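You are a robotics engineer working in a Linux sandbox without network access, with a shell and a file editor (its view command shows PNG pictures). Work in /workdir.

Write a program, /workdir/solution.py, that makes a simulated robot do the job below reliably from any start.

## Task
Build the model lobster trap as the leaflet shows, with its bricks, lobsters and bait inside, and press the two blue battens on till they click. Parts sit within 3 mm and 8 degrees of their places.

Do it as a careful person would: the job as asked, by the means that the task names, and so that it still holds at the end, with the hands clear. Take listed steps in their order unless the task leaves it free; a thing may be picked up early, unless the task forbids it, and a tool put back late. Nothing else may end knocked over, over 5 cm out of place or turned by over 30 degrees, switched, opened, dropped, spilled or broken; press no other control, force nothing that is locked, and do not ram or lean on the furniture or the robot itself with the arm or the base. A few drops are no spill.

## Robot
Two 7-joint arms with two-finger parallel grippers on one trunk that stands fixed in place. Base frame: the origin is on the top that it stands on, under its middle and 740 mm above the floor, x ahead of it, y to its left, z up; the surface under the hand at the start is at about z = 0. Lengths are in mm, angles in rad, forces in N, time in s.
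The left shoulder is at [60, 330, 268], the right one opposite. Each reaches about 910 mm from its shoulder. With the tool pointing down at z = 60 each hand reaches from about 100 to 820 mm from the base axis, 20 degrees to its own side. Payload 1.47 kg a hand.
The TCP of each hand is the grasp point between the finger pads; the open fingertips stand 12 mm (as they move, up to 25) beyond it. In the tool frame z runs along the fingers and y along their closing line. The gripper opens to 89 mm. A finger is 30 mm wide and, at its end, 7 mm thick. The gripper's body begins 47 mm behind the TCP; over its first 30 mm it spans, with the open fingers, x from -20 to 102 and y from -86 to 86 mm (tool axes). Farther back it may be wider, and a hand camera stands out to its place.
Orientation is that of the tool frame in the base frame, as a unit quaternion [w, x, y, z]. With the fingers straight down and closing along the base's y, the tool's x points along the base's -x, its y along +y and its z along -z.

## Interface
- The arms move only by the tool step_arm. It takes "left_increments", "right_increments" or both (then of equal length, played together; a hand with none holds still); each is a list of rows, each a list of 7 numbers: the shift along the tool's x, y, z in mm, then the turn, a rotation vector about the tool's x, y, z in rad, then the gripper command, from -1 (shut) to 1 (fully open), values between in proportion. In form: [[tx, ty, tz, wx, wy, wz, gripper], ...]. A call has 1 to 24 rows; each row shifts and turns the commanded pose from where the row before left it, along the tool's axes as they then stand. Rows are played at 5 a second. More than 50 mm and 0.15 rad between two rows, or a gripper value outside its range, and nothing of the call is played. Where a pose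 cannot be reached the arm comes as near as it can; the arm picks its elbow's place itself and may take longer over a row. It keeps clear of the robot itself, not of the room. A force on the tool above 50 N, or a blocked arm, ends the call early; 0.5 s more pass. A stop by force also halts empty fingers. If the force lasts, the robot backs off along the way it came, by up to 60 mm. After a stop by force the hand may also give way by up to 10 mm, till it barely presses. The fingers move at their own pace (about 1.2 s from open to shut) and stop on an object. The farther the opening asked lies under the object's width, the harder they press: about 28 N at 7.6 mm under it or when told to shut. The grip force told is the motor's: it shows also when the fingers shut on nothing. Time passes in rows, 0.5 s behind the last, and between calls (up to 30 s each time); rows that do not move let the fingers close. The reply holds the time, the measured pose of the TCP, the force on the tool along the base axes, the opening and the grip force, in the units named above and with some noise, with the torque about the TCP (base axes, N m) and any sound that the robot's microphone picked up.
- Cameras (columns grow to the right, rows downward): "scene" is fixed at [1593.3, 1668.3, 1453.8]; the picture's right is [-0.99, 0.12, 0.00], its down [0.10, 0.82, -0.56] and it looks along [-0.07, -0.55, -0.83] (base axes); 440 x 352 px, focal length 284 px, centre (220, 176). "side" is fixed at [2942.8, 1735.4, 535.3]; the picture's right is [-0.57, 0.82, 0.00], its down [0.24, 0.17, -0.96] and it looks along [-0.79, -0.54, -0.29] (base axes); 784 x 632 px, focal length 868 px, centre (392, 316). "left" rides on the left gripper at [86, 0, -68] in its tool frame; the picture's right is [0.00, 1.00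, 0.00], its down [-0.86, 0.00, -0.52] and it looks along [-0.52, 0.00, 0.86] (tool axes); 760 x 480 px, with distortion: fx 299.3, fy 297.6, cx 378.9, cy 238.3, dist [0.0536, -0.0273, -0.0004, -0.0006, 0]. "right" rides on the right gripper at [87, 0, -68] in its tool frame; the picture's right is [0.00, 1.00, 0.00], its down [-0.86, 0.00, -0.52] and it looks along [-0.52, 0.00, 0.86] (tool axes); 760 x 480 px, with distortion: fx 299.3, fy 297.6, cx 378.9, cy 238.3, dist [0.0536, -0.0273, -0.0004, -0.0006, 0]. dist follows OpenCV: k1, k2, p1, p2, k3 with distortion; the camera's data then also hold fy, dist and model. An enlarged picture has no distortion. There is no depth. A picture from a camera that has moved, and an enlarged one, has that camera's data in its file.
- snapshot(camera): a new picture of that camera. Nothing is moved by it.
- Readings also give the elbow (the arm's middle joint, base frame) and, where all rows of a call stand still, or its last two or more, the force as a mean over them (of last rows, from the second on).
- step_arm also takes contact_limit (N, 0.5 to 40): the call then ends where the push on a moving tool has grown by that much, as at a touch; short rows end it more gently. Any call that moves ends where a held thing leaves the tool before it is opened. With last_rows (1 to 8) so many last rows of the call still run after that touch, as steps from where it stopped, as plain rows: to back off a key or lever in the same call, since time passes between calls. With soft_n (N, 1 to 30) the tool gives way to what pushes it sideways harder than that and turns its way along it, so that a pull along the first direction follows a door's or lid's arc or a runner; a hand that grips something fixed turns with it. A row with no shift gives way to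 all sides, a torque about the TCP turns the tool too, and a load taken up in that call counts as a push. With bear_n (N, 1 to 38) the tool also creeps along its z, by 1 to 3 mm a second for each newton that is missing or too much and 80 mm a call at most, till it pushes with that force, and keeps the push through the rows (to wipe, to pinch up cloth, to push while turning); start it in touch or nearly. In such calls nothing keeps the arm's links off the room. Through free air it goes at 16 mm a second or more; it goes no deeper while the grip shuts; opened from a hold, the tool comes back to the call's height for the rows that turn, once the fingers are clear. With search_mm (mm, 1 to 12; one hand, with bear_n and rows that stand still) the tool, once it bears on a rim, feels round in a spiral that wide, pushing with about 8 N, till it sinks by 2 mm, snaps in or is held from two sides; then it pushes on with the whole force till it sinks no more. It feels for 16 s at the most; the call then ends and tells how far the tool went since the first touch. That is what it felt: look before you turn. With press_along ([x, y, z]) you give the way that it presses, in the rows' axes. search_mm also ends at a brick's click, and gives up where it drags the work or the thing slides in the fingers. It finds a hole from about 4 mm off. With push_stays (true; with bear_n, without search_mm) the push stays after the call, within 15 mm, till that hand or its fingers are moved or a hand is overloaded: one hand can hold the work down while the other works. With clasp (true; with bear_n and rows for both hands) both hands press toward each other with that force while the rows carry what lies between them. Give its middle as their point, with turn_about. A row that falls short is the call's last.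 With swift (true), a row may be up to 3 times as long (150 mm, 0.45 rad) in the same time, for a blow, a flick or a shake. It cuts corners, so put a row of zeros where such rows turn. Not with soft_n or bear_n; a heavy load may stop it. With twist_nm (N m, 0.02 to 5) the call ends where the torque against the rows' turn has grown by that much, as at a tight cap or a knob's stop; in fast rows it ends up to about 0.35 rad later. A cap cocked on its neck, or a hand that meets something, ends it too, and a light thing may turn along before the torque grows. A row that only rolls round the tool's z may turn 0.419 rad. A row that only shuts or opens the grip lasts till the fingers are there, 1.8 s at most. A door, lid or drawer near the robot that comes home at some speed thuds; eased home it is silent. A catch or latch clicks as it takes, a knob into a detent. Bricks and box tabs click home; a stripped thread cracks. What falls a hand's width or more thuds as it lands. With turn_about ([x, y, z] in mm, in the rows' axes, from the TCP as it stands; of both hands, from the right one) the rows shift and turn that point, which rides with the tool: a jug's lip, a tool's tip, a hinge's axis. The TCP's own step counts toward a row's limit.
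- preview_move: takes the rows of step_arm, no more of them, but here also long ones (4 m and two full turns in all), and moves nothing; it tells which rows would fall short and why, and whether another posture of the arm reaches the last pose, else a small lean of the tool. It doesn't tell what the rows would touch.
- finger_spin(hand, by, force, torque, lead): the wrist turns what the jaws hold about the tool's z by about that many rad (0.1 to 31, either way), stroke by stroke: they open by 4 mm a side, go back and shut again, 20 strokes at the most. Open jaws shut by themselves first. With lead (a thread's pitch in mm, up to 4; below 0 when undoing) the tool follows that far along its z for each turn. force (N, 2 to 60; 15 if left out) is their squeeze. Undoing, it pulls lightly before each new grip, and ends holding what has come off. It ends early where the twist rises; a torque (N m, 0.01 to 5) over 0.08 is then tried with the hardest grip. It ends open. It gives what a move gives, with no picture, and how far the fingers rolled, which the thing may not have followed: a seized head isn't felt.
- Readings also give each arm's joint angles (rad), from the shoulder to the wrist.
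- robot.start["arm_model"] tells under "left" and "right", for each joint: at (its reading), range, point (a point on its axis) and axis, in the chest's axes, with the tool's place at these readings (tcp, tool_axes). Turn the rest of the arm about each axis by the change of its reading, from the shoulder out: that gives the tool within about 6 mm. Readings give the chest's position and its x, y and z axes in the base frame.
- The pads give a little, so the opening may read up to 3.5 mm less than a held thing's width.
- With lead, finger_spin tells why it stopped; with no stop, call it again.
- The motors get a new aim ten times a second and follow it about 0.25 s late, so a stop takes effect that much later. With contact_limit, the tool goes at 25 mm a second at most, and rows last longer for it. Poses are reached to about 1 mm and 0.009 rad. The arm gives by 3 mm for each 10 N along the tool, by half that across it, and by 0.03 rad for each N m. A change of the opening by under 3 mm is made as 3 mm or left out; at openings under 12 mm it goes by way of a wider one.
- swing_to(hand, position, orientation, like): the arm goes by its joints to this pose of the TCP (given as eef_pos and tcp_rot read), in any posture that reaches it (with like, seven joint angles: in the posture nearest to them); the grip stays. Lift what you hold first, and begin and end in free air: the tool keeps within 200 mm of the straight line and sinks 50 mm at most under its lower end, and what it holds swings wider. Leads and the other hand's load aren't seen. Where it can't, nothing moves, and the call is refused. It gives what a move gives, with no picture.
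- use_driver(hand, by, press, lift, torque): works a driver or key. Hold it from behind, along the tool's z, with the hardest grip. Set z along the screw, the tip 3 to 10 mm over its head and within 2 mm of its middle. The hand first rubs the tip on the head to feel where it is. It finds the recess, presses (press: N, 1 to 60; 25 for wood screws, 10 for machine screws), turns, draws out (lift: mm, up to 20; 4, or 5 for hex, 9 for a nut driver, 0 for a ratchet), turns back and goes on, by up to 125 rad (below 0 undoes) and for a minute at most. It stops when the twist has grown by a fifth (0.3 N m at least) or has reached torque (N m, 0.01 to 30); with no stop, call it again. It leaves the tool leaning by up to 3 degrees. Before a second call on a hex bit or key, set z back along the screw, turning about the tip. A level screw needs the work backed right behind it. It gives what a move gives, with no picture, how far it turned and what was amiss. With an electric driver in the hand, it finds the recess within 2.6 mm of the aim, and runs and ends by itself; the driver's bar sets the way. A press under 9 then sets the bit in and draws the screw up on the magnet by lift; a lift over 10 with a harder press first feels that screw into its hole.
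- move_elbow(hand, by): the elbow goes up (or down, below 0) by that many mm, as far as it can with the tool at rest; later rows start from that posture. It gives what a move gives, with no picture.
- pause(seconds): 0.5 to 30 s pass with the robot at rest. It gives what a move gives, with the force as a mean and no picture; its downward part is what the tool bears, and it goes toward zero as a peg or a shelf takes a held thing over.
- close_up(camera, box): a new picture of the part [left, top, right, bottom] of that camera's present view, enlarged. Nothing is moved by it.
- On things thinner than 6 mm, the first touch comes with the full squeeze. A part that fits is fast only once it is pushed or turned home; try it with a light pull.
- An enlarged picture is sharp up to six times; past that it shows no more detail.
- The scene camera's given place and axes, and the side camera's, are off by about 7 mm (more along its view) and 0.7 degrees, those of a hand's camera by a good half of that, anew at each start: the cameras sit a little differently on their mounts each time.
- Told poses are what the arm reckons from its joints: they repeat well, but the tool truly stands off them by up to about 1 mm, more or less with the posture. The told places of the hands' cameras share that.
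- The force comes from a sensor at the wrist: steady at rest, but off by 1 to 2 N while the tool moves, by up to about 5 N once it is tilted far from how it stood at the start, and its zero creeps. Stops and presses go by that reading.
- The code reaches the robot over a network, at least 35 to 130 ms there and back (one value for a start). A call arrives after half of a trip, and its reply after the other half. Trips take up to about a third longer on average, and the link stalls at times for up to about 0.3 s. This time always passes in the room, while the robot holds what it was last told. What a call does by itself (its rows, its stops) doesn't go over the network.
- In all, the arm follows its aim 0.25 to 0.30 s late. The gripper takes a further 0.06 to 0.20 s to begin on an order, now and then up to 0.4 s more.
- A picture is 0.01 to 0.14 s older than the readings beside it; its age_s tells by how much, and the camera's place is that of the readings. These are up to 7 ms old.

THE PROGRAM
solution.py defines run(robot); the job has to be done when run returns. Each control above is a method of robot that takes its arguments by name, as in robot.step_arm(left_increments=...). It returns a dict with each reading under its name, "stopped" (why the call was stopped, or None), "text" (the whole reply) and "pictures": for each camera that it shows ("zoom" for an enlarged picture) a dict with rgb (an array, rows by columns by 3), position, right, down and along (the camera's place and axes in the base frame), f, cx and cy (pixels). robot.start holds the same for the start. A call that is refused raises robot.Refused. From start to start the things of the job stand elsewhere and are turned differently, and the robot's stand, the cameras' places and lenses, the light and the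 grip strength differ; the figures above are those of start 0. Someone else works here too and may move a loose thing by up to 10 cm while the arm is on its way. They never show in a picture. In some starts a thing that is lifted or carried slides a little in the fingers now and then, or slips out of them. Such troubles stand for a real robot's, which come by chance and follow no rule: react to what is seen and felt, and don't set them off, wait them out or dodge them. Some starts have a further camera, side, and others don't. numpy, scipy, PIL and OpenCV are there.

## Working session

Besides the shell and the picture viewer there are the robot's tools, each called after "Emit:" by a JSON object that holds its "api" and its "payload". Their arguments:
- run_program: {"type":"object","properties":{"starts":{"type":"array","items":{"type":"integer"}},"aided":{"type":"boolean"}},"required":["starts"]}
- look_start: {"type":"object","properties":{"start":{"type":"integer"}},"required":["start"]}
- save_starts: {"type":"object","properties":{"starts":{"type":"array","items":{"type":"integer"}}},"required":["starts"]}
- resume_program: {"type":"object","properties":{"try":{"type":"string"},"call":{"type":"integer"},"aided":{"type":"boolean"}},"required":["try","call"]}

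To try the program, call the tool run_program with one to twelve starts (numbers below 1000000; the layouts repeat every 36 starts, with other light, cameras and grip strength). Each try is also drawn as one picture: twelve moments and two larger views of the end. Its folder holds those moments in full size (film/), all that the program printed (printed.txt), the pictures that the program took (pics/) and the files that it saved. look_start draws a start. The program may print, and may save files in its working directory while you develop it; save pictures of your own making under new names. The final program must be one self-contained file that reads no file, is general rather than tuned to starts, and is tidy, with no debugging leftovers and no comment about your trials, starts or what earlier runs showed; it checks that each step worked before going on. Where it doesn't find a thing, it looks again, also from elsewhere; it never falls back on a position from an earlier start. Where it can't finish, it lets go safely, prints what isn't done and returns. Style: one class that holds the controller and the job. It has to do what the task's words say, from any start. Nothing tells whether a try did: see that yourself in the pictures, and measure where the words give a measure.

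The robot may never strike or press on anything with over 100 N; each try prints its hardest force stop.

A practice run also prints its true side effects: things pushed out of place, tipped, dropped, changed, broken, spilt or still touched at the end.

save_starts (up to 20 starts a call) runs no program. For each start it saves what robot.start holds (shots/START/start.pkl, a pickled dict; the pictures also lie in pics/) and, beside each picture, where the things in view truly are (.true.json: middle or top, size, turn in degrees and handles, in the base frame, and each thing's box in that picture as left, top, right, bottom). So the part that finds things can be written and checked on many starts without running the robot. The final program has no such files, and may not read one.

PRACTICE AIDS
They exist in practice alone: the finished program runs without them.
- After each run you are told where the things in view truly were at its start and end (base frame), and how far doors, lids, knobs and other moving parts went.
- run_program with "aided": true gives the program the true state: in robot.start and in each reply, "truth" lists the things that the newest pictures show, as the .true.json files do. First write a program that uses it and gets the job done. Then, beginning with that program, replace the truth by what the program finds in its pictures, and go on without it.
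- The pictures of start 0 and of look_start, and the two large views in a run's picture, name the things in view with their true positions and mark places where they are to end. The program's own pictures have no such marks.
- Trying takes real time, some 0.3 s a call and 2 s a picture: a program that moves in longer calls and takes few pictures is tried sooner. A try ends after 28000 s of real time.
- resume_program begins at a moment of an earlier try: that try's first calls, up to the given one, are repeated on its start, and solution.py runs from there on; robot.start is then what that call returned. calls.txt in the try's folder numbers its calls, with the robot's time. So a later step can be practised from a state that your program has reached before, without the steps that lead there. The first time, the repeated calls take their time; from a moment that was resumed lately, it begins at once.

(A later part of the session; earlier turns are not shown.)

```bash
cd /workdir && sed -n 935,1215p runs/059_start419/log.txt | cut -c1-200
```

```text
480 1149 457 2015   #331 trap [166, 167] sh 0.75 ti 0.97 n 740 d [-0.06  0.07  0.1 ] deg [0.   0.03 0.02]
480 1149 457 2015   #332 batten [166, 167] sh 0.75 ti 0.96 n 301 d [ 0.1   0.09 -0.06] deg [-0.03 -0.15 -0.01]
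480 1149 457 2015   #333 batten [166, 167] sh 0.75 ti 0.95 n 301 d [ 0.11  0.11 -0.09] deg [-0.04 -0.19 -0.03]
480 1149 457 2015   lower [523.12 104.9  140.55] False
481 1150 457 2017    > step l 3 8 [523.6 105.6 150.5] e [ 0.2 -0.8 -0.4] F [ 0.3 -0.9 -0.7] g 16.0 q3 0.00 q7 -0.73 L344 
482 1152 457 2023    > step l 5 6 [523.4 104.5 141.9] e [ 1.8  0.1 -2.2] F [-1.   0.7  4.4] g 16.0 q3 0.02 q7 -0.78 L339 
482 1152 457 2023   release
483 1153 458 2028    > step l 1  [523.1 104.6 141.7] e [ 1.5  0.3 -2.2] F [ 0.  -0.6 -0.5] g 20.4 q3 0.02 q7 -0.78 L339 
484 1156 458 2030    > step l 7  [522.9 104.6 167.4] e [-0.5  0.4  0.9] F [ 0.  -0.6 -0.9] g 20.4 q3 -0.01 q7 -0.66 L351 
484 1156 458 2030  confirm left  [-115.    0.  112.]
486 1156 458 2031   #334 trap [169] sh 0.77 ti 0.95 n 649 d [ 0.09  0.24 -0.08] deg [ 0.05  0.03 -0.14]
486 1156 458 2031   #335 trap [168] sh 0.66 ti 0.94 n 462 d [-0.11 -0.55  0.08] deg [-0.01  0.09  0.14]
486 1156 458 2031   #336 batten [168, 169] sh 0.82 ti 1.00 n 431 d [ 0.21 -0.21  1.24] deg [ 1.46 -1.51  0.26]
486 1156 458 2031  press 
487 1157 458 2032   > step l 1  [522.9 104.6 167.1] e [-0.2  0.   0.3] F [ 0.1 -0.5 -0.8] g 0.0 q3 -0.01 q7 -0.67 L352 
488 1160 458 2035   > step l 9  [534.3  95.7 164.7] e [ 0.2 -0.  -0.4] F [ 0.9 -1.1 -0.6] g 0.0 q3 -0.04 q7 -0.23 L396 
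489 1161 458 2036   > step l 3 8 [534.   95.6 152.1] e [0.1 0.2 0.3] F [ 0.4 -0.5 -0.1] g 0.0 q3 -0.04 q7 -0.23 L395 
490 1162 458 2041   > step l 10 6 [534.2  95.6 148.7] e [  0.2   0.1 -15.3] F [ 0.5 -1.   0.7] g 0.0 q3 -0.04 q7 -0.23 L395 stopped in row 5 (left hand): TOUCH
491 1164 458 2048   > step l 2  [534.4  95.6 148.6] e [ 0.3 -0.1 -2.9] F [-1.4  0.3  4.9] g 0.0 q3 -0.04 q7 -0.23 L395 
492 1164 458 2053   > step l 2  [534.5  95.7 148.5] e [ 0.4 -0.2 -5.8] F [-2.3  0.3  9.2] g 0.0 q3 -0.04 q7 -0.23 L395 
493 1166 458 2058   > step l 2  [534.4  95.6 148.5] e [ 0.6 -0.2 -8.8] F [-3.9  1.9 14.2] g 0.0 q3 -0.04 q7 -0.22 L394 
494 1166 458 2064   > step l 2  [534.5  95.7 148.4] e [  0.8  -0.3 -11.7] F [-6.3  3.4 19.3] g 0.0 q3 -0.04 q7 -0.22 L394 
495 1168 458 2070   > step l 2  [534.5  95.9 147.4] e [  0.9  -0.6 -13.7] F [-8.9  4.7 23.3] g 0.0 q3 -0.04 q7 -0.22 L394 heard: snap
496 1169 458 2076   > step l 5  [533.9  96.  157.2] e [-0.5  0.3  0.2] F [ 0.7 -0.5 -0.6] g 0.0 q3 -0.03 q7 -0.22 L396 
497 1170 458 2078   > step l 4  [534.4  95.2 163.6] e [0.4 0.6 0.7] F [ 0.7 -1.  -0.7] g 0.0 q3 -0.03 q7 -0.22 L396 
497 1170 458 2078  DONE batten
497 1170 458 2078  STATE 497 rss 548
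497 1170 458 2078  search batten
497 1170 458 2078  fetch batten [115.   0. 112.]
497 1170 459 2079   handover   
497 1170 485 2105   detour   
497 1170 491 2111   plan left 5.04 16 26 [119.87 212.29  24.68] z [ 0.5   0.5  -0.71] to [388.65 -82.43 117.  ] z [ 0.55 -0.45 -0.71] True
497 1170 491 2111   pick   True
497 1170 491 2111    park right False 
498 1205 491 2144     > step r 18  [ 377.3 -519.7  382.7] e [ 1.6 -2.2 -2.7] F [ 0.2 -0.1 -0.2] g 88.4 q3 -0.55 q7 -2.41 L64 
499 1206 491 2145     > move r 0 18.40250887306695 [ 377.1 -519.7  382.7] e [ 1.7 -2.4 -2.7] F [ 0.3  0.  -0.3] g 88.4 q3 -0.42 q7 -2.47 L57 
500 1211 491 2149    > step l 19  [111.9 206.9 164.6] e [0.2 1.8 2.8] F [ 0.2 -0.4 -0.2] g 25.8 q3 0.57 q7 -0.66 L248 
501 1212 491 2151    > move l 0 29.329932178563013 [111.9 206.6 164.6] e [0.3 1.6 2.6] F [-0.1  0.  -0.1] g 25.8 q3 0.30 q7 -0.52 L247 
501 1212 491 2151    watch right batten [388.65 -82.43 122.  ] [-11.31   0.   -17.62]
502 1216 492 2155     > step r 18  [501.5 -40.8 307.3] e [-1.8 -0.5 -0.6] F [0.  0.1 0. ] g 88.4 q3 0.37 q7 0.28 L38 
503 1216 492 2156    #337 batten [170] sh 0.97 ti 1.00 n 163 d [0.6  0.24 0.07] deg [ 0.04 -0.01 -0.15]
504 1221 492 2160    > step l 20 8 [112.6 204.4  67. ] e [-0.3 -0.2 -0.3] F [0.1 0.  0. ] g 25.8 q3 0.36 q7 -0.33 L230 
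505 1221 492 2161    #338 batten [171] sh 0.85 ti 1.00 n 198 d [0.05 0.3  0.27] deg [-0.02  0.01  0.17]
506 1222 492 2162    > step l 2 8 [112.8 204.2  60.6] e [ 0.4 -0.6  0. ] F [ 0.2 -0.2 -0.2] g 25.8 q3 0.36 q7 -0.31 L231 
507 1223 492 2163    > step l 4 8 [111.9 205.3  48.2] e [-0.3  0.8 -0.5] F [-0.2 -0.1 -0.1] g 25.8 q3 0.36 q7 -0.27 L233 
508 1224 492 2165    > step l 1  [111.9 205.5  48.1] e [-0.3  0.9 -0.3] F [-0.2 -0.2  0.1] g 16.0 q3 0.36 q7 -0.27 L232 
509 1227 492 2169    > step l 11  [112.1 205.1 168.6] e [-0.8  0.5 -1. ] F [ 0.2  0.1 -0.1] g 16.0 q3 0.29 q7 -0.52 L246 
509 1227 492 2169  insert
510 1231 492 2176   > step l 16  [380.1 -74.6 166.5] e [0.8 0.7 0.4] F [-0.1 -0.3 -0.7] g 16.0 q3 -0.37 q7 -1.14 L176 
510 1231 492 2176   watch right batten [388.65 -82.43 122.  ] [-11.31   0.   -17.62]
512 1231 492 2178   #339 trap [173] sh 0.71 ti 0.93 n 656 d [1.13 1.09 0.15] deg [ 0.08  0.11 -0.21]
512 1231 492 2178   #340 trap [172] sh 0.80 ti 0.91 n 447 d [-1.15 -0.5   0.86] deg [-0.    0.04  0.06]
512 1231 492 2178   #341 batten [172, 173] sh 0.51 ti 0.41 n 274 d [-0.66  0.31 -0.11] deg [-0.15 -0.16 -0.12]
512 1231 493 2178   #342 batten [172, 173] sh 0.51 ti 0.41 n 274 d [-0.86  0.49 -0.05] deg [-0.19 -0.22 -0.08]
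512 1231 493 2178   #343 batten [172, 173] sh 0.51 ti 0.41 n 274 d [-0.94  0.51 -0.09] deg [-0.19 -0.2  -0.1 ]
512 1231 493 2178   SETBACK the batten isn't to be seen in the hand
512 1231 493 2178  recover
513 1233 493 2180   > step r 2  [501.6 -41.2 307.1] e [0. 0. 0.] F [0.  0.2 0. ] g 88.4 q3 0.37 q7 0.28 L38 
514 1234 493 2182   > step l 2  [380.1 -74.8 167.3] e [-0.  -0.   0.2] F [-0.3 -0.3 -0.7] g 16.0 q3 -0.37 q7 -1.15 L176 
515 1238 493 2187   > step l 16  [111.8 206.2 168.3] e [-1.   0.6 -0.4] F [ 0.   0.  -0.4] g 16.0 q3 0.29 q7 -0.53 L247 
515 1238 493 2187   review [461.15   6.84  23.  ]
515 1238 493 2187    inspect [461.15   6.84  20.  ] 200 3
516 1242 493 2192     > step r 18  [477.9 -86.  257.1] e [ 0.2 -0.4  0.2] F [ 0.3 -0.2 -0.1] g 88.4 q3 0.24 q7 2.05 L49 
518 1247 493 2200     > step r 21  [532.9  67.  257.5] e [-0.4  0.  -0.3] F [ 0.4  0.1 -0.4] g 88.4 q3 0.53 q7 0.14 L30 
519 1248 493 2201     > move r 0 14.341094020854598 [532.9  67.  257.6] e [-0.4  0.  -0.4] F [ 0.3  0.2 -0.4] g 88.4 q3 0.53 q7 0.14 L30 
521 1253 493 2209     > step r 21  [372.9  38.7 257.3] e [-0.2 -0.2 -0. ] F [ 0.1  0.4 -0.1] g 88.4 q3 0.89 q7 -1.96 L36 
522 1253 493 2210    #344 trap [174, 175, 176] sh 0.73 ti 0.92 n 916 d [ 0.58 -0.28 -0.22] deg [0.08 0.04 0.06]
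522 1253 493 2210    audit 
522 1253 493 2210     #345 side panel [174, 175, 176] sh 0.86 ti 0.94 n 1231 d [ 0.36  0.49 -0.22] deg [-0.05 -0.03  0.17]
522 1253 494 2210     #346 side panel [174, 175, 176] sh 0.82 ti 0.95 n 1094 d [ 0.04  0.2  -0.41] deg [-0.11 -0.2   0.04]
522 1253 494 2210     #347 buoy [174, 175, 176] sh 0.60 ti 1.00 n 375 d [ 0.29 -0.04 -1.46] deg [0.16 0.1  0.13]
522 1253 494 2210  insert
522 1253 494 2211   park right False 
523 1259 494 2219    > step r 19  [ 379.5 -519.8  381.8] e [ 0.2 -0.5 -1.8] F [ 0.1  0.2 -0.2] g 88.4 q3 0.10 q7 -2.14 L41 
524 1262 494 2225   > step l 16  [379.5 -75.3 167.4] e [ 0.  -0.9 -0.1] F [-0.3 -0.3 -0.8] g 16.0 q3 -0.37 q7 -1.15 L174 
524 1262 494 2225   watch right batten [388.87 -81.84 122.  ] [-11.31   0.   -17.62]
525 1267 495 2232    > step r 17  [502.9 -39.7 306.5] e [-0.5 -0.6  0.1] F [ 0.3  0.2 -0.1] g 88.4 q3 1.03 q7 0.44 L26 
526 1268 495 2234    > move r 0 21.065982328784344 [502.7 -39.3 307. ] e [-0.6 -1.  -0.4] F [0.1 0.4 0.3] g 88.4 q3 0.79 q7 0.37 L30 
528 1268 495 2235   #348 trap [178] sh 0.72 ti 0.94 n 668 d [0.53 0.67 0.22] deg [ 0.07  0.13 -0.08]
528 1268 495 2235   #349 trap [177] sh 0.77 ti 0.94 n 430 d [-0.83 -0.51  0.79] deg [ 0.01  0.03 -0.01]
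528 1268 495 2235   #350 batten [177, 178] sh 0.53 ti 0.44 n 280 d [-0.7   0.61 -0.18] deg [ 0.02 -0.03 -0.19]
528 1268 495 2235   #351 batten [177, 178] sh 0.53 ti 0.44 n 280 d [-0.92  0.78 -0.18] deg [ 0.01 -0.04 -0.2 ]
528 1268 495 2236   #352 batten [177, 178] sh 0.53 ti 0.44 n 280 d [-0.98  0.79 -0.22] deg [-0.02 -0.06 -0.19]
529 1270 495 2238   > step l 3 8 [381.6 -74.7 156.1] e [-0.5  1.   0.2] F [-0.1 -0.7 -1.1] g 16.0 q3 -0.36 q7 -1.06 L173 
531 1270 495 2240   #353 trap [179, 180] sh 0.76 ti 0.91 n 672 d [-0.27  0.06 -0.04] deg [0.03 0.02 0.01]
531 1270 495 2240   #354 batten [179, 180] sh 0.49 ti 0.44 n 274 d [-0.42  0.21 -0.1 ] deg [-0.07  0.   -0.06]
531 1270 495 2240   #355 batten [179, 180] sh 0.49 ti 0.44 n 273 d [-0.44  0.27 -0.03] deg [-0.11 -0.04 -0.02]
531 1270 496 2240   #356 batten [179, 180] sh 0.50 ti 0.44 n 274 d [-0.5   0.27 -0.13] deg [-0.1  -0.03 -0.07]
531 1270 496 2240   SETBACK the batten or the trap has moved
531 1270 496 2240  recover
532 1271 496 2242   > step r 2  [503.  -39.7 306.5] e [0. 0. 0.] F [0.2 0.  0.1] g 88.4 q3 0.79 q7 0.37 L30 
533 1273 496 2244   > step l 4  [381.5 -74.6 167.9] e [-0.1  0.1  0.1] F [ 0.  -0.1 -1.1] g 16.0 q3 -0.37 q7 -1.20 L177 
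534 1277 496 2250   > step l 16  [112.7 206.5 168.5] e [-0.9  0.2 -0.4] F [ 0.1 -0.1 -0.3] g 16.0 q3 0.29 q7 -0.53 L246 
534 1277 496 2250   review [461.52   7.31  23.  ]
534 1277 496 2250    inspect [461.52   7.31  20.  ] 200 3
535 1281 496 2257     > step r 18  [477.9 -85.5 257.2] e [ 0.2 -0.   0.1] F [ 0.5 -0.4  0.2] g 88.4 q3 0.58 q7 2.08 L39 
537 1286 496 2265     > step r 21  [534.1  67.7 256.9] e [0.3 0.4 0.4] F [ 0.3  0.1 -0.3] g 88.4 q3 0.84 q7 0.26 L23 
538 1287 496 2267     > move r 0 23.98554345692986 [534.2  67.6 257. ] e [0.3 0.5 0.4] F [ 0.4  0.1 -0.7] g 88.4 q3 0.58 q7 0.17 L29 
540 1292 496 2274     > step r 21  [373.8  39.4 257.4] e [-0.6  0.2 -0.2] F [0.1 0.2 0. ] g 88.4 q3 0.99 q7 -1.94 L35 
541 1292 496 2275    #357 trap [181, 182, 183] sh 0.70 ti 0.93 n 921 d [ 0.44 -0.06 -0.58] deg [0.12 0.04 0.16]
541 1292 496 2275    audit 
541 1292 496 2275     #358 side panel [181, 182, 183] sh 0.87 ti 0.95 n 1239 d [ 0.19  0.01 -1.02] deg [-0.03  0.01  0.09]
541 1292 497 2275     #359 side panel [181, 182, 183] sh 0.86 ti 0.94 n 1093 d [ 0.16  0.2  -0.62] deg [-0.08 -0.36  0.02]
541 1292 497 2276     #360 buoy [181, 182, 183] sh 0.62 ti 1.00 n 375 d [ 0.29  0.03 -1.51] deg [ 0.48 -0.23 -0.12]
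541 1292 497 2276  insert
541 1292 497 2276   park right False 
542 1297 497 2284    > step r 19  [ 378.  -519.8  381.4] e [ 0.2 -2.  -1.4] F [ 0.3  0.1 -0.2] g 88.4 q3 0.14 q7 -2.15 L41 
543 1301 497 2291   > step l 16  [380.2 -75.  166.8] e [ 0.9 -0.3  0.1] F [ 0.2 -0.3 -1.3] g 16.0 q3 -0.37 q7 -1.19 L176 
543 1301 497 2291   watch right batten [388.91 -81.61 122.  ] [-10.38   0.05 -17.8 ]
544 1306 497 2297    > step r 17  [503.3 -39.8 306.5] e [-0.3 -0.2  0.1] F [0.3 0.2 0. ] g 88.4 q3 1.07 q7 0.46 L25 
545 1307 497 2299    > move r 0 22.801488587628 [503.3 -40.1 306.4] e [-0.4  0.1  0.2] F [ 0.3  0.1 -0.1] g 88.4 q3 0.84 q7 0.38 L29 
547 1307 498 2301   #361 trap [185] sh 0.71 ti 0.96 n 659 d [0.69 0.2  0.33] deg [ 0.08  0.13 -0.16]
547 1307 498 2301   #362 trap [184] sh 0.82 ti 0.95 n 445 d [-0.75 -0.26  0.63] deg [-0.    0.02  0.03]
547 1307 498 2301   #363 batten [184, 185] sh 0.51 ti 0.44 n 281 d [ 0.11  0.04 -0.28] deg [ 0.06  0.01 -0.13]
547 1307 498 2301   #364 batten [184, 185] sh 0.51 ti 0.44 n 281 d [ 0.09  0.   -0.35] deg [ 0.08  0.05 -0.16]
547 1307 498 2301   #365 batten [184, 185] sh 0.51 ti 0.44 n 281 d [ 0.09  0.   -0.35] deg [ 0.08  0.06 -0.17]
547 1307 498 2301   SETBACK the batten isn't to be seen in the hand
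547 1307 498 2301  recover
548 1308 498 2306   > step r 2  [503.2 -40.2 306.4] e [-0.1  0.1  0. ] F [ 0.2  0.2 -0.1] g 88.4 q3 0.84 q7 0.38 L29 
549 1309 498 2307   > step l 2  [380.4 -75.  168. ] e [-0.2  0.1  0. ] F [ 0.2 -0.4 -0.9] g 16.0 q3 -0.37 q7 -1.20 L177 
549 1309 498 2307   set_down [119.84 213.55  30.48]
550 1313 498 2314    > step l 16  [113.  206.7 167.7] e [-0.6  0.1  0.4] F [ 0.3 -0.4 -0.5] g 16.0 q3 0.29 q7 -0.52 L247 
551 1318 498 2322    > step l 22 8 [113.  206.2  61.8] e [ 0.1 -0.2  0.6] F [-0.3 -0.2 -0.2] g 16.0 q3 0.34 q7 -0.32 L232 
552 1320 498 2326    > step l 7 4 [113.  206.5  48.2] e [-1.4 -0.  -0.6] F [-0.2 -0.3  0.6] g 16.0 q3 0.35 q7 -0.27 L232 stopped in row 7 (left hand): TOUCH
552 1320 498 2326    release
553 1321 498 2327     > step l 1  [113.  206.5  48.2] e [0. 0. 0.] F [-0.3 -0.3 -0.3] g 21.1 q3 0.35 q7 -0.27 L232 
554 1324 498 2330     > step l 11  [112.9 206.7 167.2] e [-0.1  0.2 -0. ] F [-0.2  0.3 -0.7] g 21.1 q3 0.32 q7 -0.54 L246 
554 1324 498 2330   review [120.22 214.02  25.42]
554 1324 498 2330    inspect [120.22 214.02  20.  ] 200 3
555 1328 498 2334     > step l 12  [ 47.6 153.8 257.7] e [ 0.3  0.5 -0.4] F [ 0.9 -1.1 -0.8] g 88.7 q3 -0.09 q7 -0.85 L318 
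557 1333 498 2338     > step l 18  [192.1 153.5 257.6] e [-0.1  0.2 -0.3] F [ 0.5 -0.8 -0.6] g 88.7 q3 0.07 q7 0.20 L323 
559 1336 498 2342     > step l 13  [208.2 246.6 257.6] e [-0.2 -0.5 -0.3] F [ 0.7 -0.9 -0.6] g 88.7 q3 0.15 q7 0.84 L387 
560 1336 499 2343    #366 tray [186, 187, 188] sh 0.99 ti 1.00 n 520 d [-0.27 -0.   -0.01] deg [-0.03 -0.11 -0.04]
560 1336 499 2343    #367 batten [186, 187, 188] sh 0.97 ti 1.00 n 758 d [-0.06  0.31 -0.58] deg [-0.67 -0.64  0.1 ]
560 1336 499 2343    #368 batten [186, 187, 188] sh 0.98 ti 1.00 n 758 d [-0.04  0.04  1.89] deg [ 0.01 -0.03  0.01]
560 1336 499 2343   review [461.46   7.61  23.  ]
560 1336 499 2343    inspect [461.46   7.61  20.  ] 200 3
560 1336 499 2343     park right False 
561 1341 499 2348      > step r 17  [ 379.8 -519.9  379.4] e [-0.2  0.1  0.6] F [ 0.3  0.1 -0.1] g 88.4 q3 0.18 q7 0.45 L40 
562 1344 499 2351     > step l 13  [477.8  99.2 257.9] e [-0.9  0.2 -0.8] F [ 0.5 -0.3 -0.5] g 88.7 q3 0.58 q7 2.05 L393 
564 1349 499 2356     > step l 21  [532.4 -54.3 257.8] e [ 0.2  1.8 -0.5] F [ 0.2 -0.8 -0.5] g 88.7 q3 0.77 q7 0.20 L368 
565 1350 499 2358     > move l 0 19.755935026853876 [532.4 -54.  258. ] e [-0.   1.6 -0.7] F [ 0.4 -0.8 -1. ] g 88.7 q3 0.62 q7 0.15 L367 
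567 1355 499 2363     > step l 21  [372.4 -25.8 257.1] e [ 1.  -0.9  0.4] F [ 1.5 -1.1 -1. ] g 88.7 q3 0.98 q7 -2.01 L300 
568 1355 500 2364    #369 trap [189, 190, 191] sh 0.76 ti 0.94 n 957 d [ 0.53 -0.31  0.43] deg [0.14 0.11 0.05]
568 1355 500 2364    audit 
568 1355 500 2364     #370 side panel [189, 190, 191] sh 0.90 ti 0.95 n 1030 d [0.07 0.49 0.33] deg [0.14 0.05 0.22]
568 1355 500 2364     #371 side panel [189, 190, 191] sh 0.85 ti 0.99 n 1155 d [0.31 0.1  0.65] deg [0.17 0.13 0.06]
568 1355 500 2365     #372 buoy [189, 190, 191] sh 0.63 ti 0.99 n 377 d [ 0.1  -0.14 -0.33] deg [ 0.15 -0.08  0.16]
568 1355 500 2365  STATE 568 rss 548
568 1355 500 2365  search batten
568 1355 500 2365  fetch batten [115.   0. 112.]
568 1355 502 2366   handover   
568 1355 528 2392   detour   
568 1355 534 2399   plan left 5.12 16 26 [120.12 214.37  24.61] z [ 0.5   0.5  -0.71] to [388.97 -81.65 117.  ] z [ 0.55 -0.45 -0.71] True
568 1355 534 2399   pick   True
568 1355 535 2399    park right False 
569 1387 535 2428     > step r 6  [ 379.8 -519.8  379.4] e [-0.3  0.1  0.6] F [ 0.2  0.2 -0.4] g 88.4 q3 0.18 q7 0.45 L40 
569 1387 535 2428    swing left [112.66 206.82 350.8 ] 0.0
570 1390 535 2431     > step l 8  [372.  -25.4 345. ] e [ 1.4 -0.4 -0.4] F [ 1.3 -0.6 -0.6] g 25.8 q3 0.96 q7 -1.99 L340 
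571 1392 535 2433     > step l 5  [371.7 -25.5 356.9] e [ 1.6 -0.4 -0. ] F [ 1.  -1.  -0.9] g 25.8 q3 0.96 q7 -1.98 L347 
572 1395 535 2436     > swin l 0  [112.9 206.5 350.5] e [160.5 306.9  30.6] F [ 0.2  0.  -0.8] g 25.8 q3 0.04 q7 -0.58 L310 
573 1397 535 2438    > step l 6  [112.9 207.2 320.4] e [-0.4  0.1  0.2] F [-0.1 -0.1 -0.2] g 25.8 q3 0.04 q7 -0.55 L296 
573 1397 535 2438    watch right batten [388.97 -81.65 122.  ] [ 10.6    0.   -16.91]
574 1400 535 2441     > step r 13  [ 359.8 -245.9  268.6] e [-0.2  0.2 -0. ] F [ 0.3  0.2 -0.7] g 88.4 q3 0.53 q7 1.35 L41 
575 1401 535 2442     > move r 0 33.83775338925068 [ 359.7 -245.8  268.2] e [-0.1  0.3  0.4] F [ 0.2  0.5 -0.9] g 88.4 q3 0.28 q7 1.52 L53 
576 1401 535 2443    #373 batten [192] sh 0.00 ti 0.00 n 0 d [0. 0. 0.] deg [0. 0. 0.]
576 1401 535 2443    SETBACK the batten isn't where it was
576 1401 535 2443  recover
577 1402 535 2444   > step l 2  [112.9 207.2 320.5] e [0. 0. 0.] F [ 0.  -0.1 -0.2] g 25.8 q3 0.04 q7 -0.55 L296 
578 1404 535 2445   > step r 2  [ 359.8 -245.8  268.5] e [ 0.  -0.1  0.1] F [ 0.3  0.4 -0.8] g 88.4 q3 0.28 q7 1.52 L53 
578 1404 535 2445   review [120.12 214.37  24.61]
578 1404 535 2445    inspect [120.12 214.37  20.  ] 200 3
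579 1408 535 2449     > step l 12  [ 48.1 153.3 256.8] e [ 0.3 -0.5  0.5] F [ 1.1 -0.8 -0.6] g 88.7 q3 -0.23 q7 -0.65 L316 
580 1409 535 2450     > move l 0 23.563527947845216 [ 48.2 153.4 256.6] e [ 0.1 -0.5  0.7] F [ 0.7 -1.1 -0.8] g 88.7 q3 -0.15 q7 -0.77 L316 
582 1413 536 2455     > step l 18  [192.5 153.4 257.3] e [0.6 0.2 0.1] F [ 0.6 -0.9 -0.6] g 88.7 q3 0.01 q7 0.27 L323 
584 1416 536 2459     > step l 13  [208.8 246.2 257.3] e [0.2 0.4 0. ] F [ 0.7 -1.  -0.6] g 88.7 q3 0.10 q7 0.91 L387 
585 1416 536 2459    #374 tray [193, 194, 195] sh 0.98 ti 1.00 n 520 d [-0.12  0.06  0.03] deg [ 0.04 -0.09 -0.02]
585 1416 536 2460    #375 batten [193, 194, 195] sh 0.98 ti 1.00 n 758 d [-0.08  0.06  0.06] deg [ 0.06 -0.04 -0.02]
585 1416 536 2460    #376 batten [193, 194, 195] sh 0.98 ti 1.00 n 758 d [-0.02  0.02  1.73] deg [ 0.01 -0.02  0.  ]
585 1416 536 2460  STATE 585 rss 548
585 1416 536 2460  search batten
585 1416 536 2460  fetch batten [115.   0. 112.]
585 1416 537 2461   handover   
585 1416 565 2489   detour   
585 1416 571 2495   plan left 6.22 16 26 [120.01 214.45  24.45] z [ 0.5   0.5  -0.71] to [388.97 -81.65 117.  ] z [ 0.55 -0.45 -0.71] True
585 1416 571 2495   pick   True
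586 1452 572 2526    > step l 24  [116.8 208.9 330.3] e [0.2 0.3 0. ] F [ 0.4 -0.4 -0.7] g 25.8 q3 0.29 q7 -0.67 L305 
587 1453 572 2528    > step l 4  [112.6 207.  320.5] e [-0.3  0.  -0.1] F [ 0.3 -0.1 -0.2] g 25.8 q3 0.29 q7 -0.75 L296 
588 1454 572 2529    > move l 0 18.791546126225626 [112.5 207.  320.6] e [-0.3  0.1 -0.2] F [ 0.3 -0.3 -0.4] g 25.8 q3 0.20 q7 -0.67 L296 
588 1454 572 2529    watch right batten [388.97 -81.65 122.  ] [-10.6    0.   -16.91]
589 1454 572 2530    #377 batten [196] sh 0.00 ti 0.00 n 0 d [0. 0. 0.] deg [0. 0. 0.]
589 1454 572 2530    SETBACK the batten isn't where it was
589 1454 572 2530  recover
590 1456 572 2531   > step l 2  [112.5 207.  320.6] e [0. 0. 0.] F [ 0.3 -0.3 -0.4] g 25.8 q3 0.20 q7 -0.67 L296 
591 1457 572 2532   > step r 2  [ 359.7 -245.7  268.5] e [0. 0. 0.] F [ 0.2  0.5 -0.7] g 88.4 q3 0.28 q7 1.52 L53 
591 1457 572 2532   review [120.01 214.45  24.45]
591 1457 572 2532    inspect [120.01 214.45  20.  ] 200 3
592 1461 572 2536     > step l 12  [ 47.8 154.  257.1] e [0.1 0.1 0.2] F [ 1.3 -1.3 -0.3] g 88.7 q3 -0.14 q7 -0.79 L317 
594 1465 572 2541     > step l 18  [192.6 153.8 257. ] e [ 0.5 -0.2  0.4] F [ 0.5 -0.8 -0.9] g 88.7 q3 0.01 q7 0.26 L323 
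596 1468 572 2544     > step l 13  [208.7 246.4 257.1] e [0.2 0.3 0.2] F [ 0.9 -0.8 -1. ] g 88.7 q3 0.10 q7 0.90 L388 
597 1468 572 2545    #378 tray [197, 198, 199] sh 0.98 ti 1.00 n 521 d [ 0.07 -0.08 -0.15] deg [-0.1   0.05  0.03]
597 1468 572 2545    #379 batten [197, 198, 199] sh 0.88 ti 1.00 n 758 d [ 0.11 -0.1   0.4 ] deg [-0.6  -0.76 -0.03]
597 1468 572 2545    #380 batten [197, 198, 199] sh 0.91 ti 1.00 n 758 d [-0.05  0.03  1.88] deg [-0.   -0.03  0.02]
597 1468 572 2545  STATE 597 rss 548
597 1468 572 2545  search batten
597 1468 572 2545  fetch batten [115.   0. 112.]
597 1468 574 2547   handover   
597 1468 601 2574   detour   
597 1468 607 2580   plan left 6.32 16 26 [120.07 214.38  24.6 ] z [ 0.5   0.5  -0.71] to [388.97 -81.65 117.  ] z [ 0.55 -0.45 -0.71] True
597 1468 607 2580   pick   True
597 1468 607 2580    park right False 
598 1502 607 2611     > step r 13  [ 379.9 -520.7  378.8] e [ 0.7 -0.3  1.2] F [ 0.1  0.2 -0.2] g 88.4 q3 0.06 q7 1.54 L42 
598 1502 607 2611    swing left [120.55 214.89 348.35] 0.0
599 1505 607 2615     > step l 8  [208.7 246.9 343.9] e [ 0.3 -0.2  0.5] F [ 0.5 -0.4 -0.9] g 25.5 q3 0.08 q7 0.88 L426 
600 1507 607 2617     > step l 5  [208.6 246.8 356.1] e [ 0.2 -0.1  0.6] F [ 0.8 -0.9 -0.8] g 25.5 q3 0.08 q7 0.87 L433 
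601 1509 607 2620     > swin l 0  [120.4 214.8 348.2] e [-93.9   0.3  -6.3] F [ 0.5 -0.2 -0.1] g 25.5 q3 0.07 q7 2.51 L314 
602 1511 607 2622    > step l 6  [120.8 215.1 323.8] e [0.2 0.  0.2] F [ 0.1 -0.1 -0.3] g 25.5 q3 0.08 q7 2.52 L303 
602 1511 607 2622    watch right batten [388.97 -81.65 112.  ] [-0.71  0.   26.91]
603 1515 608 2625     > step r 13  [ 359.8 -246.3  267.8] e [0.4 0.1 0.6] F [ 0.   0.6 -0.4] g 88.4 q3 0.27 q7 1.53 L53 
604 1515 608 2626    #381 batten [200] sh 0.97 ti 1.00 n 184 d [0.23 0.28 0.02] deg [0.   0.   0.05]
605 1520 608 2631    > step l 24 8 [120.6 214.5 205.1] e [-0.4  0.4 -0.5] F [ 0.1  0.3 -0.5] g 25.5 q3 0.07 q7 2.66 L262 
606 1526 608 2636    > step l 24 8 [120.9 214.9  86.1] e [-0.2  0.3  0.1] F [-0.2  0.  -0.2] g 25.5 q3 0.04 q7 2.83 L238 
607 1527 608 2638    > step l 4 8 [120.7 214.5  66.7] e [-0.2  0.4 -0.5] F [ 0.1  0.4 -0.5] g 25.5 q3 0.05 q7 2.86 L237 
608 1527 608 2639    #382 batten [201] sh 0.96 ti 1.00 n 144 d [ 0.   -0.2   0.04] deg [ 0.01 -0.    0.  ]
609 1528 608 2640    > step l 2 8 [120.6 214.9  60.4] e [-0.2 -0.1 -0. ] F [ 0.3  0.  -0.5] g 25.5 q3 0.05 q7 2.88 L238 
610 1530 608 2641    > step l 4 8 [121.  215.5  46.7] e [ 0.5 -0.2  0.3] F [ 0.   0.1 -0.6] g 25.5 q3 0.05 q7 2.91 L238 
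611 1531 608 2644    > step l 1  [121.  215.5  46.7] e [ 0.5 -0.2  0.3] F [ 0.1  0.1 -0.5] g 16.0 q3 0.05 q7 2.91 L238 
612 1534 608 2649    > step l 11  [120.8 215.2 167.3] e [ 0.2 -0.2  0.1] F [-0.2 -0.1 -1. ] g 16.0 q3 0.05 q7 2.71 L252 
612 1534 608 2649  insert
613 1538 608 2656   > step l 16  [388.9 -82.2 166.7] e [-0.7  0.5  0.1] F [ 0.1 -0.8 -1.3] g 16.0 q3 -0.72 q7 2.00 L179 
613 1538 608 2656   watch right batten [388.97 -81.65 112.  ] [-0.71  0.   26.91]
615 1538 608 2658   #383 trap [203] sh 0.71 ti 0.97 n 589 d [0.48 0.2  0.14] deg [0.03 0.05 0.03]
615 1538 608 2658   #384 trap [202] sh 0.63 ti 0.97 n 330 d [ 0.32 -0.46 -0.09] deg [0.04 0.02 0.07]
615 1538 608 2658   #385 batten [202, 203] sh 0.72 ti 0.90 n 251 d [ 0.07 -0.03  0.15] deg [0.06 0.04 0.03]
615 1538 608 2658   #386 batten [202, 203] sh 0.73 ti 0.90 n 251 d [ 0.07 -0.03  0.17] deg [0.06 0.05 0.05]
616 1540 608 2661   > step l 3 8 [391.  -82.4 153.6] e [ 0.1 -0.4  0.4] F [ 0.  -0.4 -0.5] g 16.0 q3 -0.66 q7 2.21 L175 
618 1540 609 2663   #387 trap [204, 205] sh 0.74 ti 0.92 n 586 d [ 0.11  0.22 -0.01] deg [0.04 0.03 0.03]
618 1540 609 2663   #388 batten [204, 205] sh 0.76 ti 0.96 n 240 d [ 0.03  0.15 -0.13] deg [ 0.11 -0.    0.17]
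618 1540 609 2663   #389 batten [204, 205] sh 0.76 ti 0.95 n 239 d [ 0.05  0.14 -0.17] deg [0.15 0.02 0.16]
618 1540 609 2663   lower [390.68 -82.52 138.9 ] False
619 1541 609 2665    > step l 3 8 [391.  -82.5 148.6] e [ 0.3 -0.2  0. ] F [-0.1 -0.7 -0.8] g 16.0 q3 -0.61 q7 2.33 L173 
620 1543 609 2671    > step l 5 6 [391.  -82.9 146.6] e [ 6.9  0.1 -6.2] F [-0.1 -0.4 -1. ] g 16.0 q3 -0.59 q7 2.34 L171 stopped in row 4 (left hand): TOUCH
621 1544 609 2672    > step l 2  [391.  -82.9 151.9] e [ 0.2  0.  -0.2] F [ 0.4 -0.5 -0.8] g 16.0 q3 -0.62 q7 2.28 L173 
622 1544 609 2674   > step l 1 8 [390.5 -82.3 153.9] e [-0.2 -0.1 -0.2] F [ 0.3 -0.4 -1. ] g 16.0 q3 -0.64 q7 2.22 L175 
624 1544 609 2676   #390 trap [206, 207] sh 0.72 ti 0.92 n 598 d [ 0.2   0.25 -0.17] deg [0.06 0.01 0.07]
624 1544 609 2676   #391 batten [206, 207] sh 0.74 ti 0.95 n 242 d [-0.12  0.14 -0.17] deg [0.25 0.21 0.09]
624 1544 609 2676   #392 batten [206, 207] sh 0.73 ti 0.94 n 242 d [-0.1   0.13 -0.22] deg [0.3  0.23 0.11]
624 1544 609 2676   lower [391.04 -82.49 138.83] True
625 1546 609 2679    > step l 3 8 [390.8 -82.6 148.2] e [-0.2  0.2  0. ] F [-0.2 -0.6 -0.9] g 16.0 q3 -0.61 q7 2.30 L173 
626 1548 609 2689    > step l 5 6 [391.2 -82.6 140.9] e [ 2.7 -0.  -2.4] F [-0.3 -0.5  0.2] g 16.0 q3 -0.54 q7 2.43 L171 stopped in row 5 (left hand): TOUCH
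626 1548 609 2689   release
627 1549 609 2694    > step l 1  [391.4 -82.2 140.7] e [-0.2 -0.4  0.1] F [-0.1 -0.4 -0.8] g 21.1 q3 -0.53 q7 2.43 L170 
628 1551 609 2696    > step l 6  [391.8 -81.8 166.1] e [-0.8 -1.   0.7] F [ 0.1 -0.4 -1. ] g 21.1 q3 -0.65 q7 2.09 L180 
628 1551 609 2696  confirm left  [115.   0. 112.]
630 1551 609 2698   #393 trap [209] sh 0.76 ti 0.89 n 546 d [-0.18  0.14 -0.1 ] deg [ 0.01  0.06 -0.13]
630 1551 610 2698   #394 trap [208] sh 0.70 ti 0.97 n 337 d [ 0.11 -0.49  0.1 ] deg [ 0.1  -0.01  0.16]
630 1551 610 2698   #395 batten [208, 209] sh 0.83 ti 1.00 n 394 d [ 0.08 -0.06  1.91] deg [ 1.   -0.66  0.05]
630 1551 610 2698  press 
631 1553 610 2699   > step l 1  [391.8 -81.9 166.2] e [ 0.1  0.1 -0. ] F [ 0.  -0.5 -1.1] g 0.0 q3 -0.65 q7 2.09 L180 
632 1556 610 2703   > step l 11  [389.9 -83.1 165. ] e [ 0.3  1.1 -0.7] F [ 0.8 -0.7 -0.6] g 0.0 q3 -0.40 q7 0.13 L223 
633 1557 610 2705   > step l 3 8 [390.3 -81.1 153. ] e [-0.7 -0.7  0. ] F [ 0.7 -0.4 -0.5] g 0.0 q3 -0.40 q7 0.12 L218 
634 1559 610 2712   > step l 10 6 [390.9 -81.7 148.6] e [  0.2  -0.6 -14.6] F [ 0.9 -0.2  0.1] g 0.0 q3 -0.39 q7 0.12 L216 stopped in row 6 (left hand): TOUCH
635 1560 610 2721   > step l 2  [390.9 -81.9 148.4] e [ 0.2 -0.2 -2.8] F [0.  1.1 4.6] g 0.0 q3 -0.39 q7 0.12 L216 
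636 1561 610 2728   > step l 2  [390.6 -82.3 147.3] e [ 0.4  0.1 -4.7] F [0.  1.1 7.8] g 0.0 q3 -0.39 q7 0.12 L215 heard: snap
637 1562 610 2733   > step l 3  [390.2 -82.1 156.7] e [-0.4  0.1  0.6] F [ 1.2 -1.1 -0.7] g 0.0 q3 -0.39 q7 0.13 L220 
638 1564 610 2735   > step l 4  [390.5 -82.2 163.9] e [-0.1 -0.   0.4] F [ 1.1 -0.9 -0.5] g 0.0 q3 -0.39 q7 0.13 L223 
638 1564 610 2735  DONE batten
638 1564 610 2735  review [462.53   7.61  23.  ]
638 1564 610 2735   inspect [462.53   7.61  20.  ] 200 3
639 1569 610 2740    > step l 22  [479.6  99.6 258.5] e [-0.3  0.8 -1.3] F [ 0.7 -0.7 -0.7] g 88.7 q3 -0.58 q7 1.98 L392 
641 1574 610 2745    > step l 21  [533.9 -54.2 257.7] e [ 0.4  1.5 -0.3] F [ 0.7 -1.  -0.9] g 88.7 q3 -0.40 q7 -0.12 L353 
643 1579 610 2750    > step l 21  [373.9 -24.8 258.1] e [ 0.4 -0.1 -0.7] F [ 1.3 -1.2 -0.4] g 88.7 q3 -0.12 q7 -2.06 L300 
644 1579 610 2751   #396 trap [210, 211, 212] sh 0.74 ti 0.90 n 919 d [-0.73 -0.08  0.3 ] deg [ 0.12  0.15 -0.17]
644 1579 610 2751   audit 
644 1579 611 2751    #397 side panel [210, 211, 212] sh 0.89 ti 0.97 n 1078 d [0.17 0.35 0.18] deg [0.09 0.09 0.18]
644 1579 611 2751    #398 side panel [210, 211, 212] sh 0.79 ti 0.98 n 1163 d [0.05 0.4  0.32] deg [0.36 0.47 0.1 ]
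644 1579 611 2752    #399 buoy [210, 211, 212] sh 0.65 ti 1.00 n 377 d [-0.04 -0.26 -0.39] deg [0.09 0.21 0.04]
644 1579 611 2752  stand_back
645 1581 611 2753   > step l 2  [373.9 -24.8 258. ] e [-0.  -0.   0.1] F [ 1.5 -1.3 -0.4] g 88.7 q3 -0.12 q7 -2.06 L300 
646 1582 611 2754   > step r 2  [ 359.9 -246.4  267.8] e [0. 0. 0.] F [ 0.1  0.6 -0.2] g 88.4 q3 0.27 q7 1.53 L53 
646 1582 611 2754   park left
```

```bash
cd /workdir && for r in runs/059_start455 runs/059_start419 runs/059_start435 runs/059_start471 runs/0[45]*_start383 runs/0[45]*_start375 runs/0[45]*_start347 runs/0[45]*_start327; do [ -f $r/log.txt ] && { echo == $r; grep -A4 "fetch batten" $r/log.txt | grep plan | cut -c1-170; grep -c SETBACK $r/log.txt; }; done; cat t80.py; python t80.py 059_start419 172 173 192 202 203
```

```text
== runs/059_start455
395 782 120 1305   plan left 2.78 16 26 [154.98 176.76  24.72] z [ 0.35  0.35 -0.87] to [532.78  95.   117.  ] z [ 0.39 -0.32 -0.87] True
436 860 157 1483   plan left 5.03 16 26 [119.57 212.03  24.42] z [ 0.5   0.5  -0.71] to [387.92 -82.47 117.  ] z [ 0.55 -0.45 -0.71] True
0
== runs/059_start419
456 1098 455 1936   plan left 2.79 16 26 [155.19 177.07  24.37] z [ 0.35  0.35 -0.87] to [534.    96.53 117.  ] z [ 0.39 -0.32 -0.87] True
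497 1170 491 2111   plan left 5.04 16 26 [119.87 212.29  24.68] z [ 0.5   0.5  -0.71] to [388.65 -82.43 117.  ] z [ 0.55 -0.45 -0.71] True
568 1355 534 2399   plan left 5.12 16 26 [120.12 214.37  24.61] z [ 0.5   0.5  -0.71] to [388.97 -81.65 117.  ] z [ 0.55 -0.45 -0.71] True
585 1416 571 2495   plan left 6.22 16 26 [120.01 214.45  24.45] z [ 0.5   0.5  -0.71] to [388.97 -81.65 117.  ] z [ 0.55 -0.45 -0.71] True
597 1468 607 2580   plan left 6.32 16 26 [120.07 214.38  24.6 ] z [ 0.5   0.5  -0.71] to [388.97 -81.65 117.  ] z [ 0.55 -0.45 -0.71] True
6
== runs/059_start435
515 1081 169 1703   plan left 3.04 16 26 [155.41 177.1   24.92] z [ 0.35  0.35 -0.87] to [533.79 -93.84 117.  ] z [-0.3  -0.4  -0.87] True
551 1148 207 1858   plan left 4.78 16 26 [120.1  212.37  25.01] z [ 0.5   0.5  -0.71] to [349.8   44.53 117.  ] z [ 0.43  0.56 -0.71] True
3
== runs/059_start471
439 919 190 1550   plan left 3.24 16 26 [155.86 175.55  24.61] z [ 0.41  0.29 -0.86] to [533.69 -96.1  117.  ] z [-0.3  -0.4  -0.87] True
477 988 223 1712   plan left 4.68 16 26 [120.12 211.09  23.79] z [ 0.5   0.5  -0.71] to [350.6   43.98 117.  ] z [ 0.43  0.56 -0.71] True
0
== runs/050_start383
416 862 127 1629   plan right 2.7 16 26 [155.34 177.2   25.53] z [ 0.09 -0.09 -0.99] to [533.59  96.11 117.  ] z [-0. -0. -1.] True
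453 923 159 1804   plan right 4.15 16 26 [119.54 212.88  24.69] z [-0.  0. -1.] to [388.15 -80.95 117.  ] z [-0. -0. -1.] True
2
== runs/049_start375
459 925 125 1719   plan left 0.51 16 26 [434.64 464.8   23.9 ] z [-0. -0. -1.] to [521.2 -59.5 117. ] z [ 0.  0. -1.] True
491 981 128 1840   plan left 0.32 16 26 [434.25 414.73  23.82] z [-0.  0. -1.] to [526.55 169.17 117.  ] z [ 0.  0. -1.] True
0
== runs/046_start347
403 811 115 1406   plan right 2.4 16 26 [156.28 176.48  25.27] z [ 0.08 -0.08 -0.99] to [534.41  95.9  117.  ] z [-0. -0. -1.] True
439 873 149 1558   plan right 4.11 16 26 [120.48 212.08  24.24] z [-0.  0. -1.] to [388.71 -80.99 117.  ] z [-0. -0. -1.] True
1
== runs/044_start327
563 1213 224 2189   plan right 1.75 16 26 [156.61 177.36  23.9 ] z [ 0.04 -0.04 -1.  ] to [533.86 -93.65 117.  ] z [-0.  0. -1.] True
591 1272 232 2273   plan none
599 1292 236 2301   plan none
607 1306 240 2323   plan none
615 1320 243 2344   plan none
623 1333 247 2364   plan none
631 1347 251 2385   plan none
639 1361 255 2406   plan none
647 1375 259 2426   plan none
655 1389 263 2448   plan none
14
import sys,glob,cv2,numpy as np
d='runs/'+sys.argv[1]
fs=sorted(glob.glob(d+'/pics/*_zoom.png'),key=lambda f:int(f.split('/')[-1].split('_')[0]))
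ims=[]
for k in sys.argv[2:]:
    im=cv2.resize(cv2.imread(fs[int(k)]),(507,320),interpolation=cv2.INTER_AREA); cv2.putText(im,k,(5,20),0,.7,(0,255,255),2); ims.append(im)
ims+=[0*ims[0]]*(-len(ims)%3)
cv2.imwrite('v/a.png',np.vstack([np.hstack(ims[i:i+3]) for i in range(0,len(ims),3)]))
```

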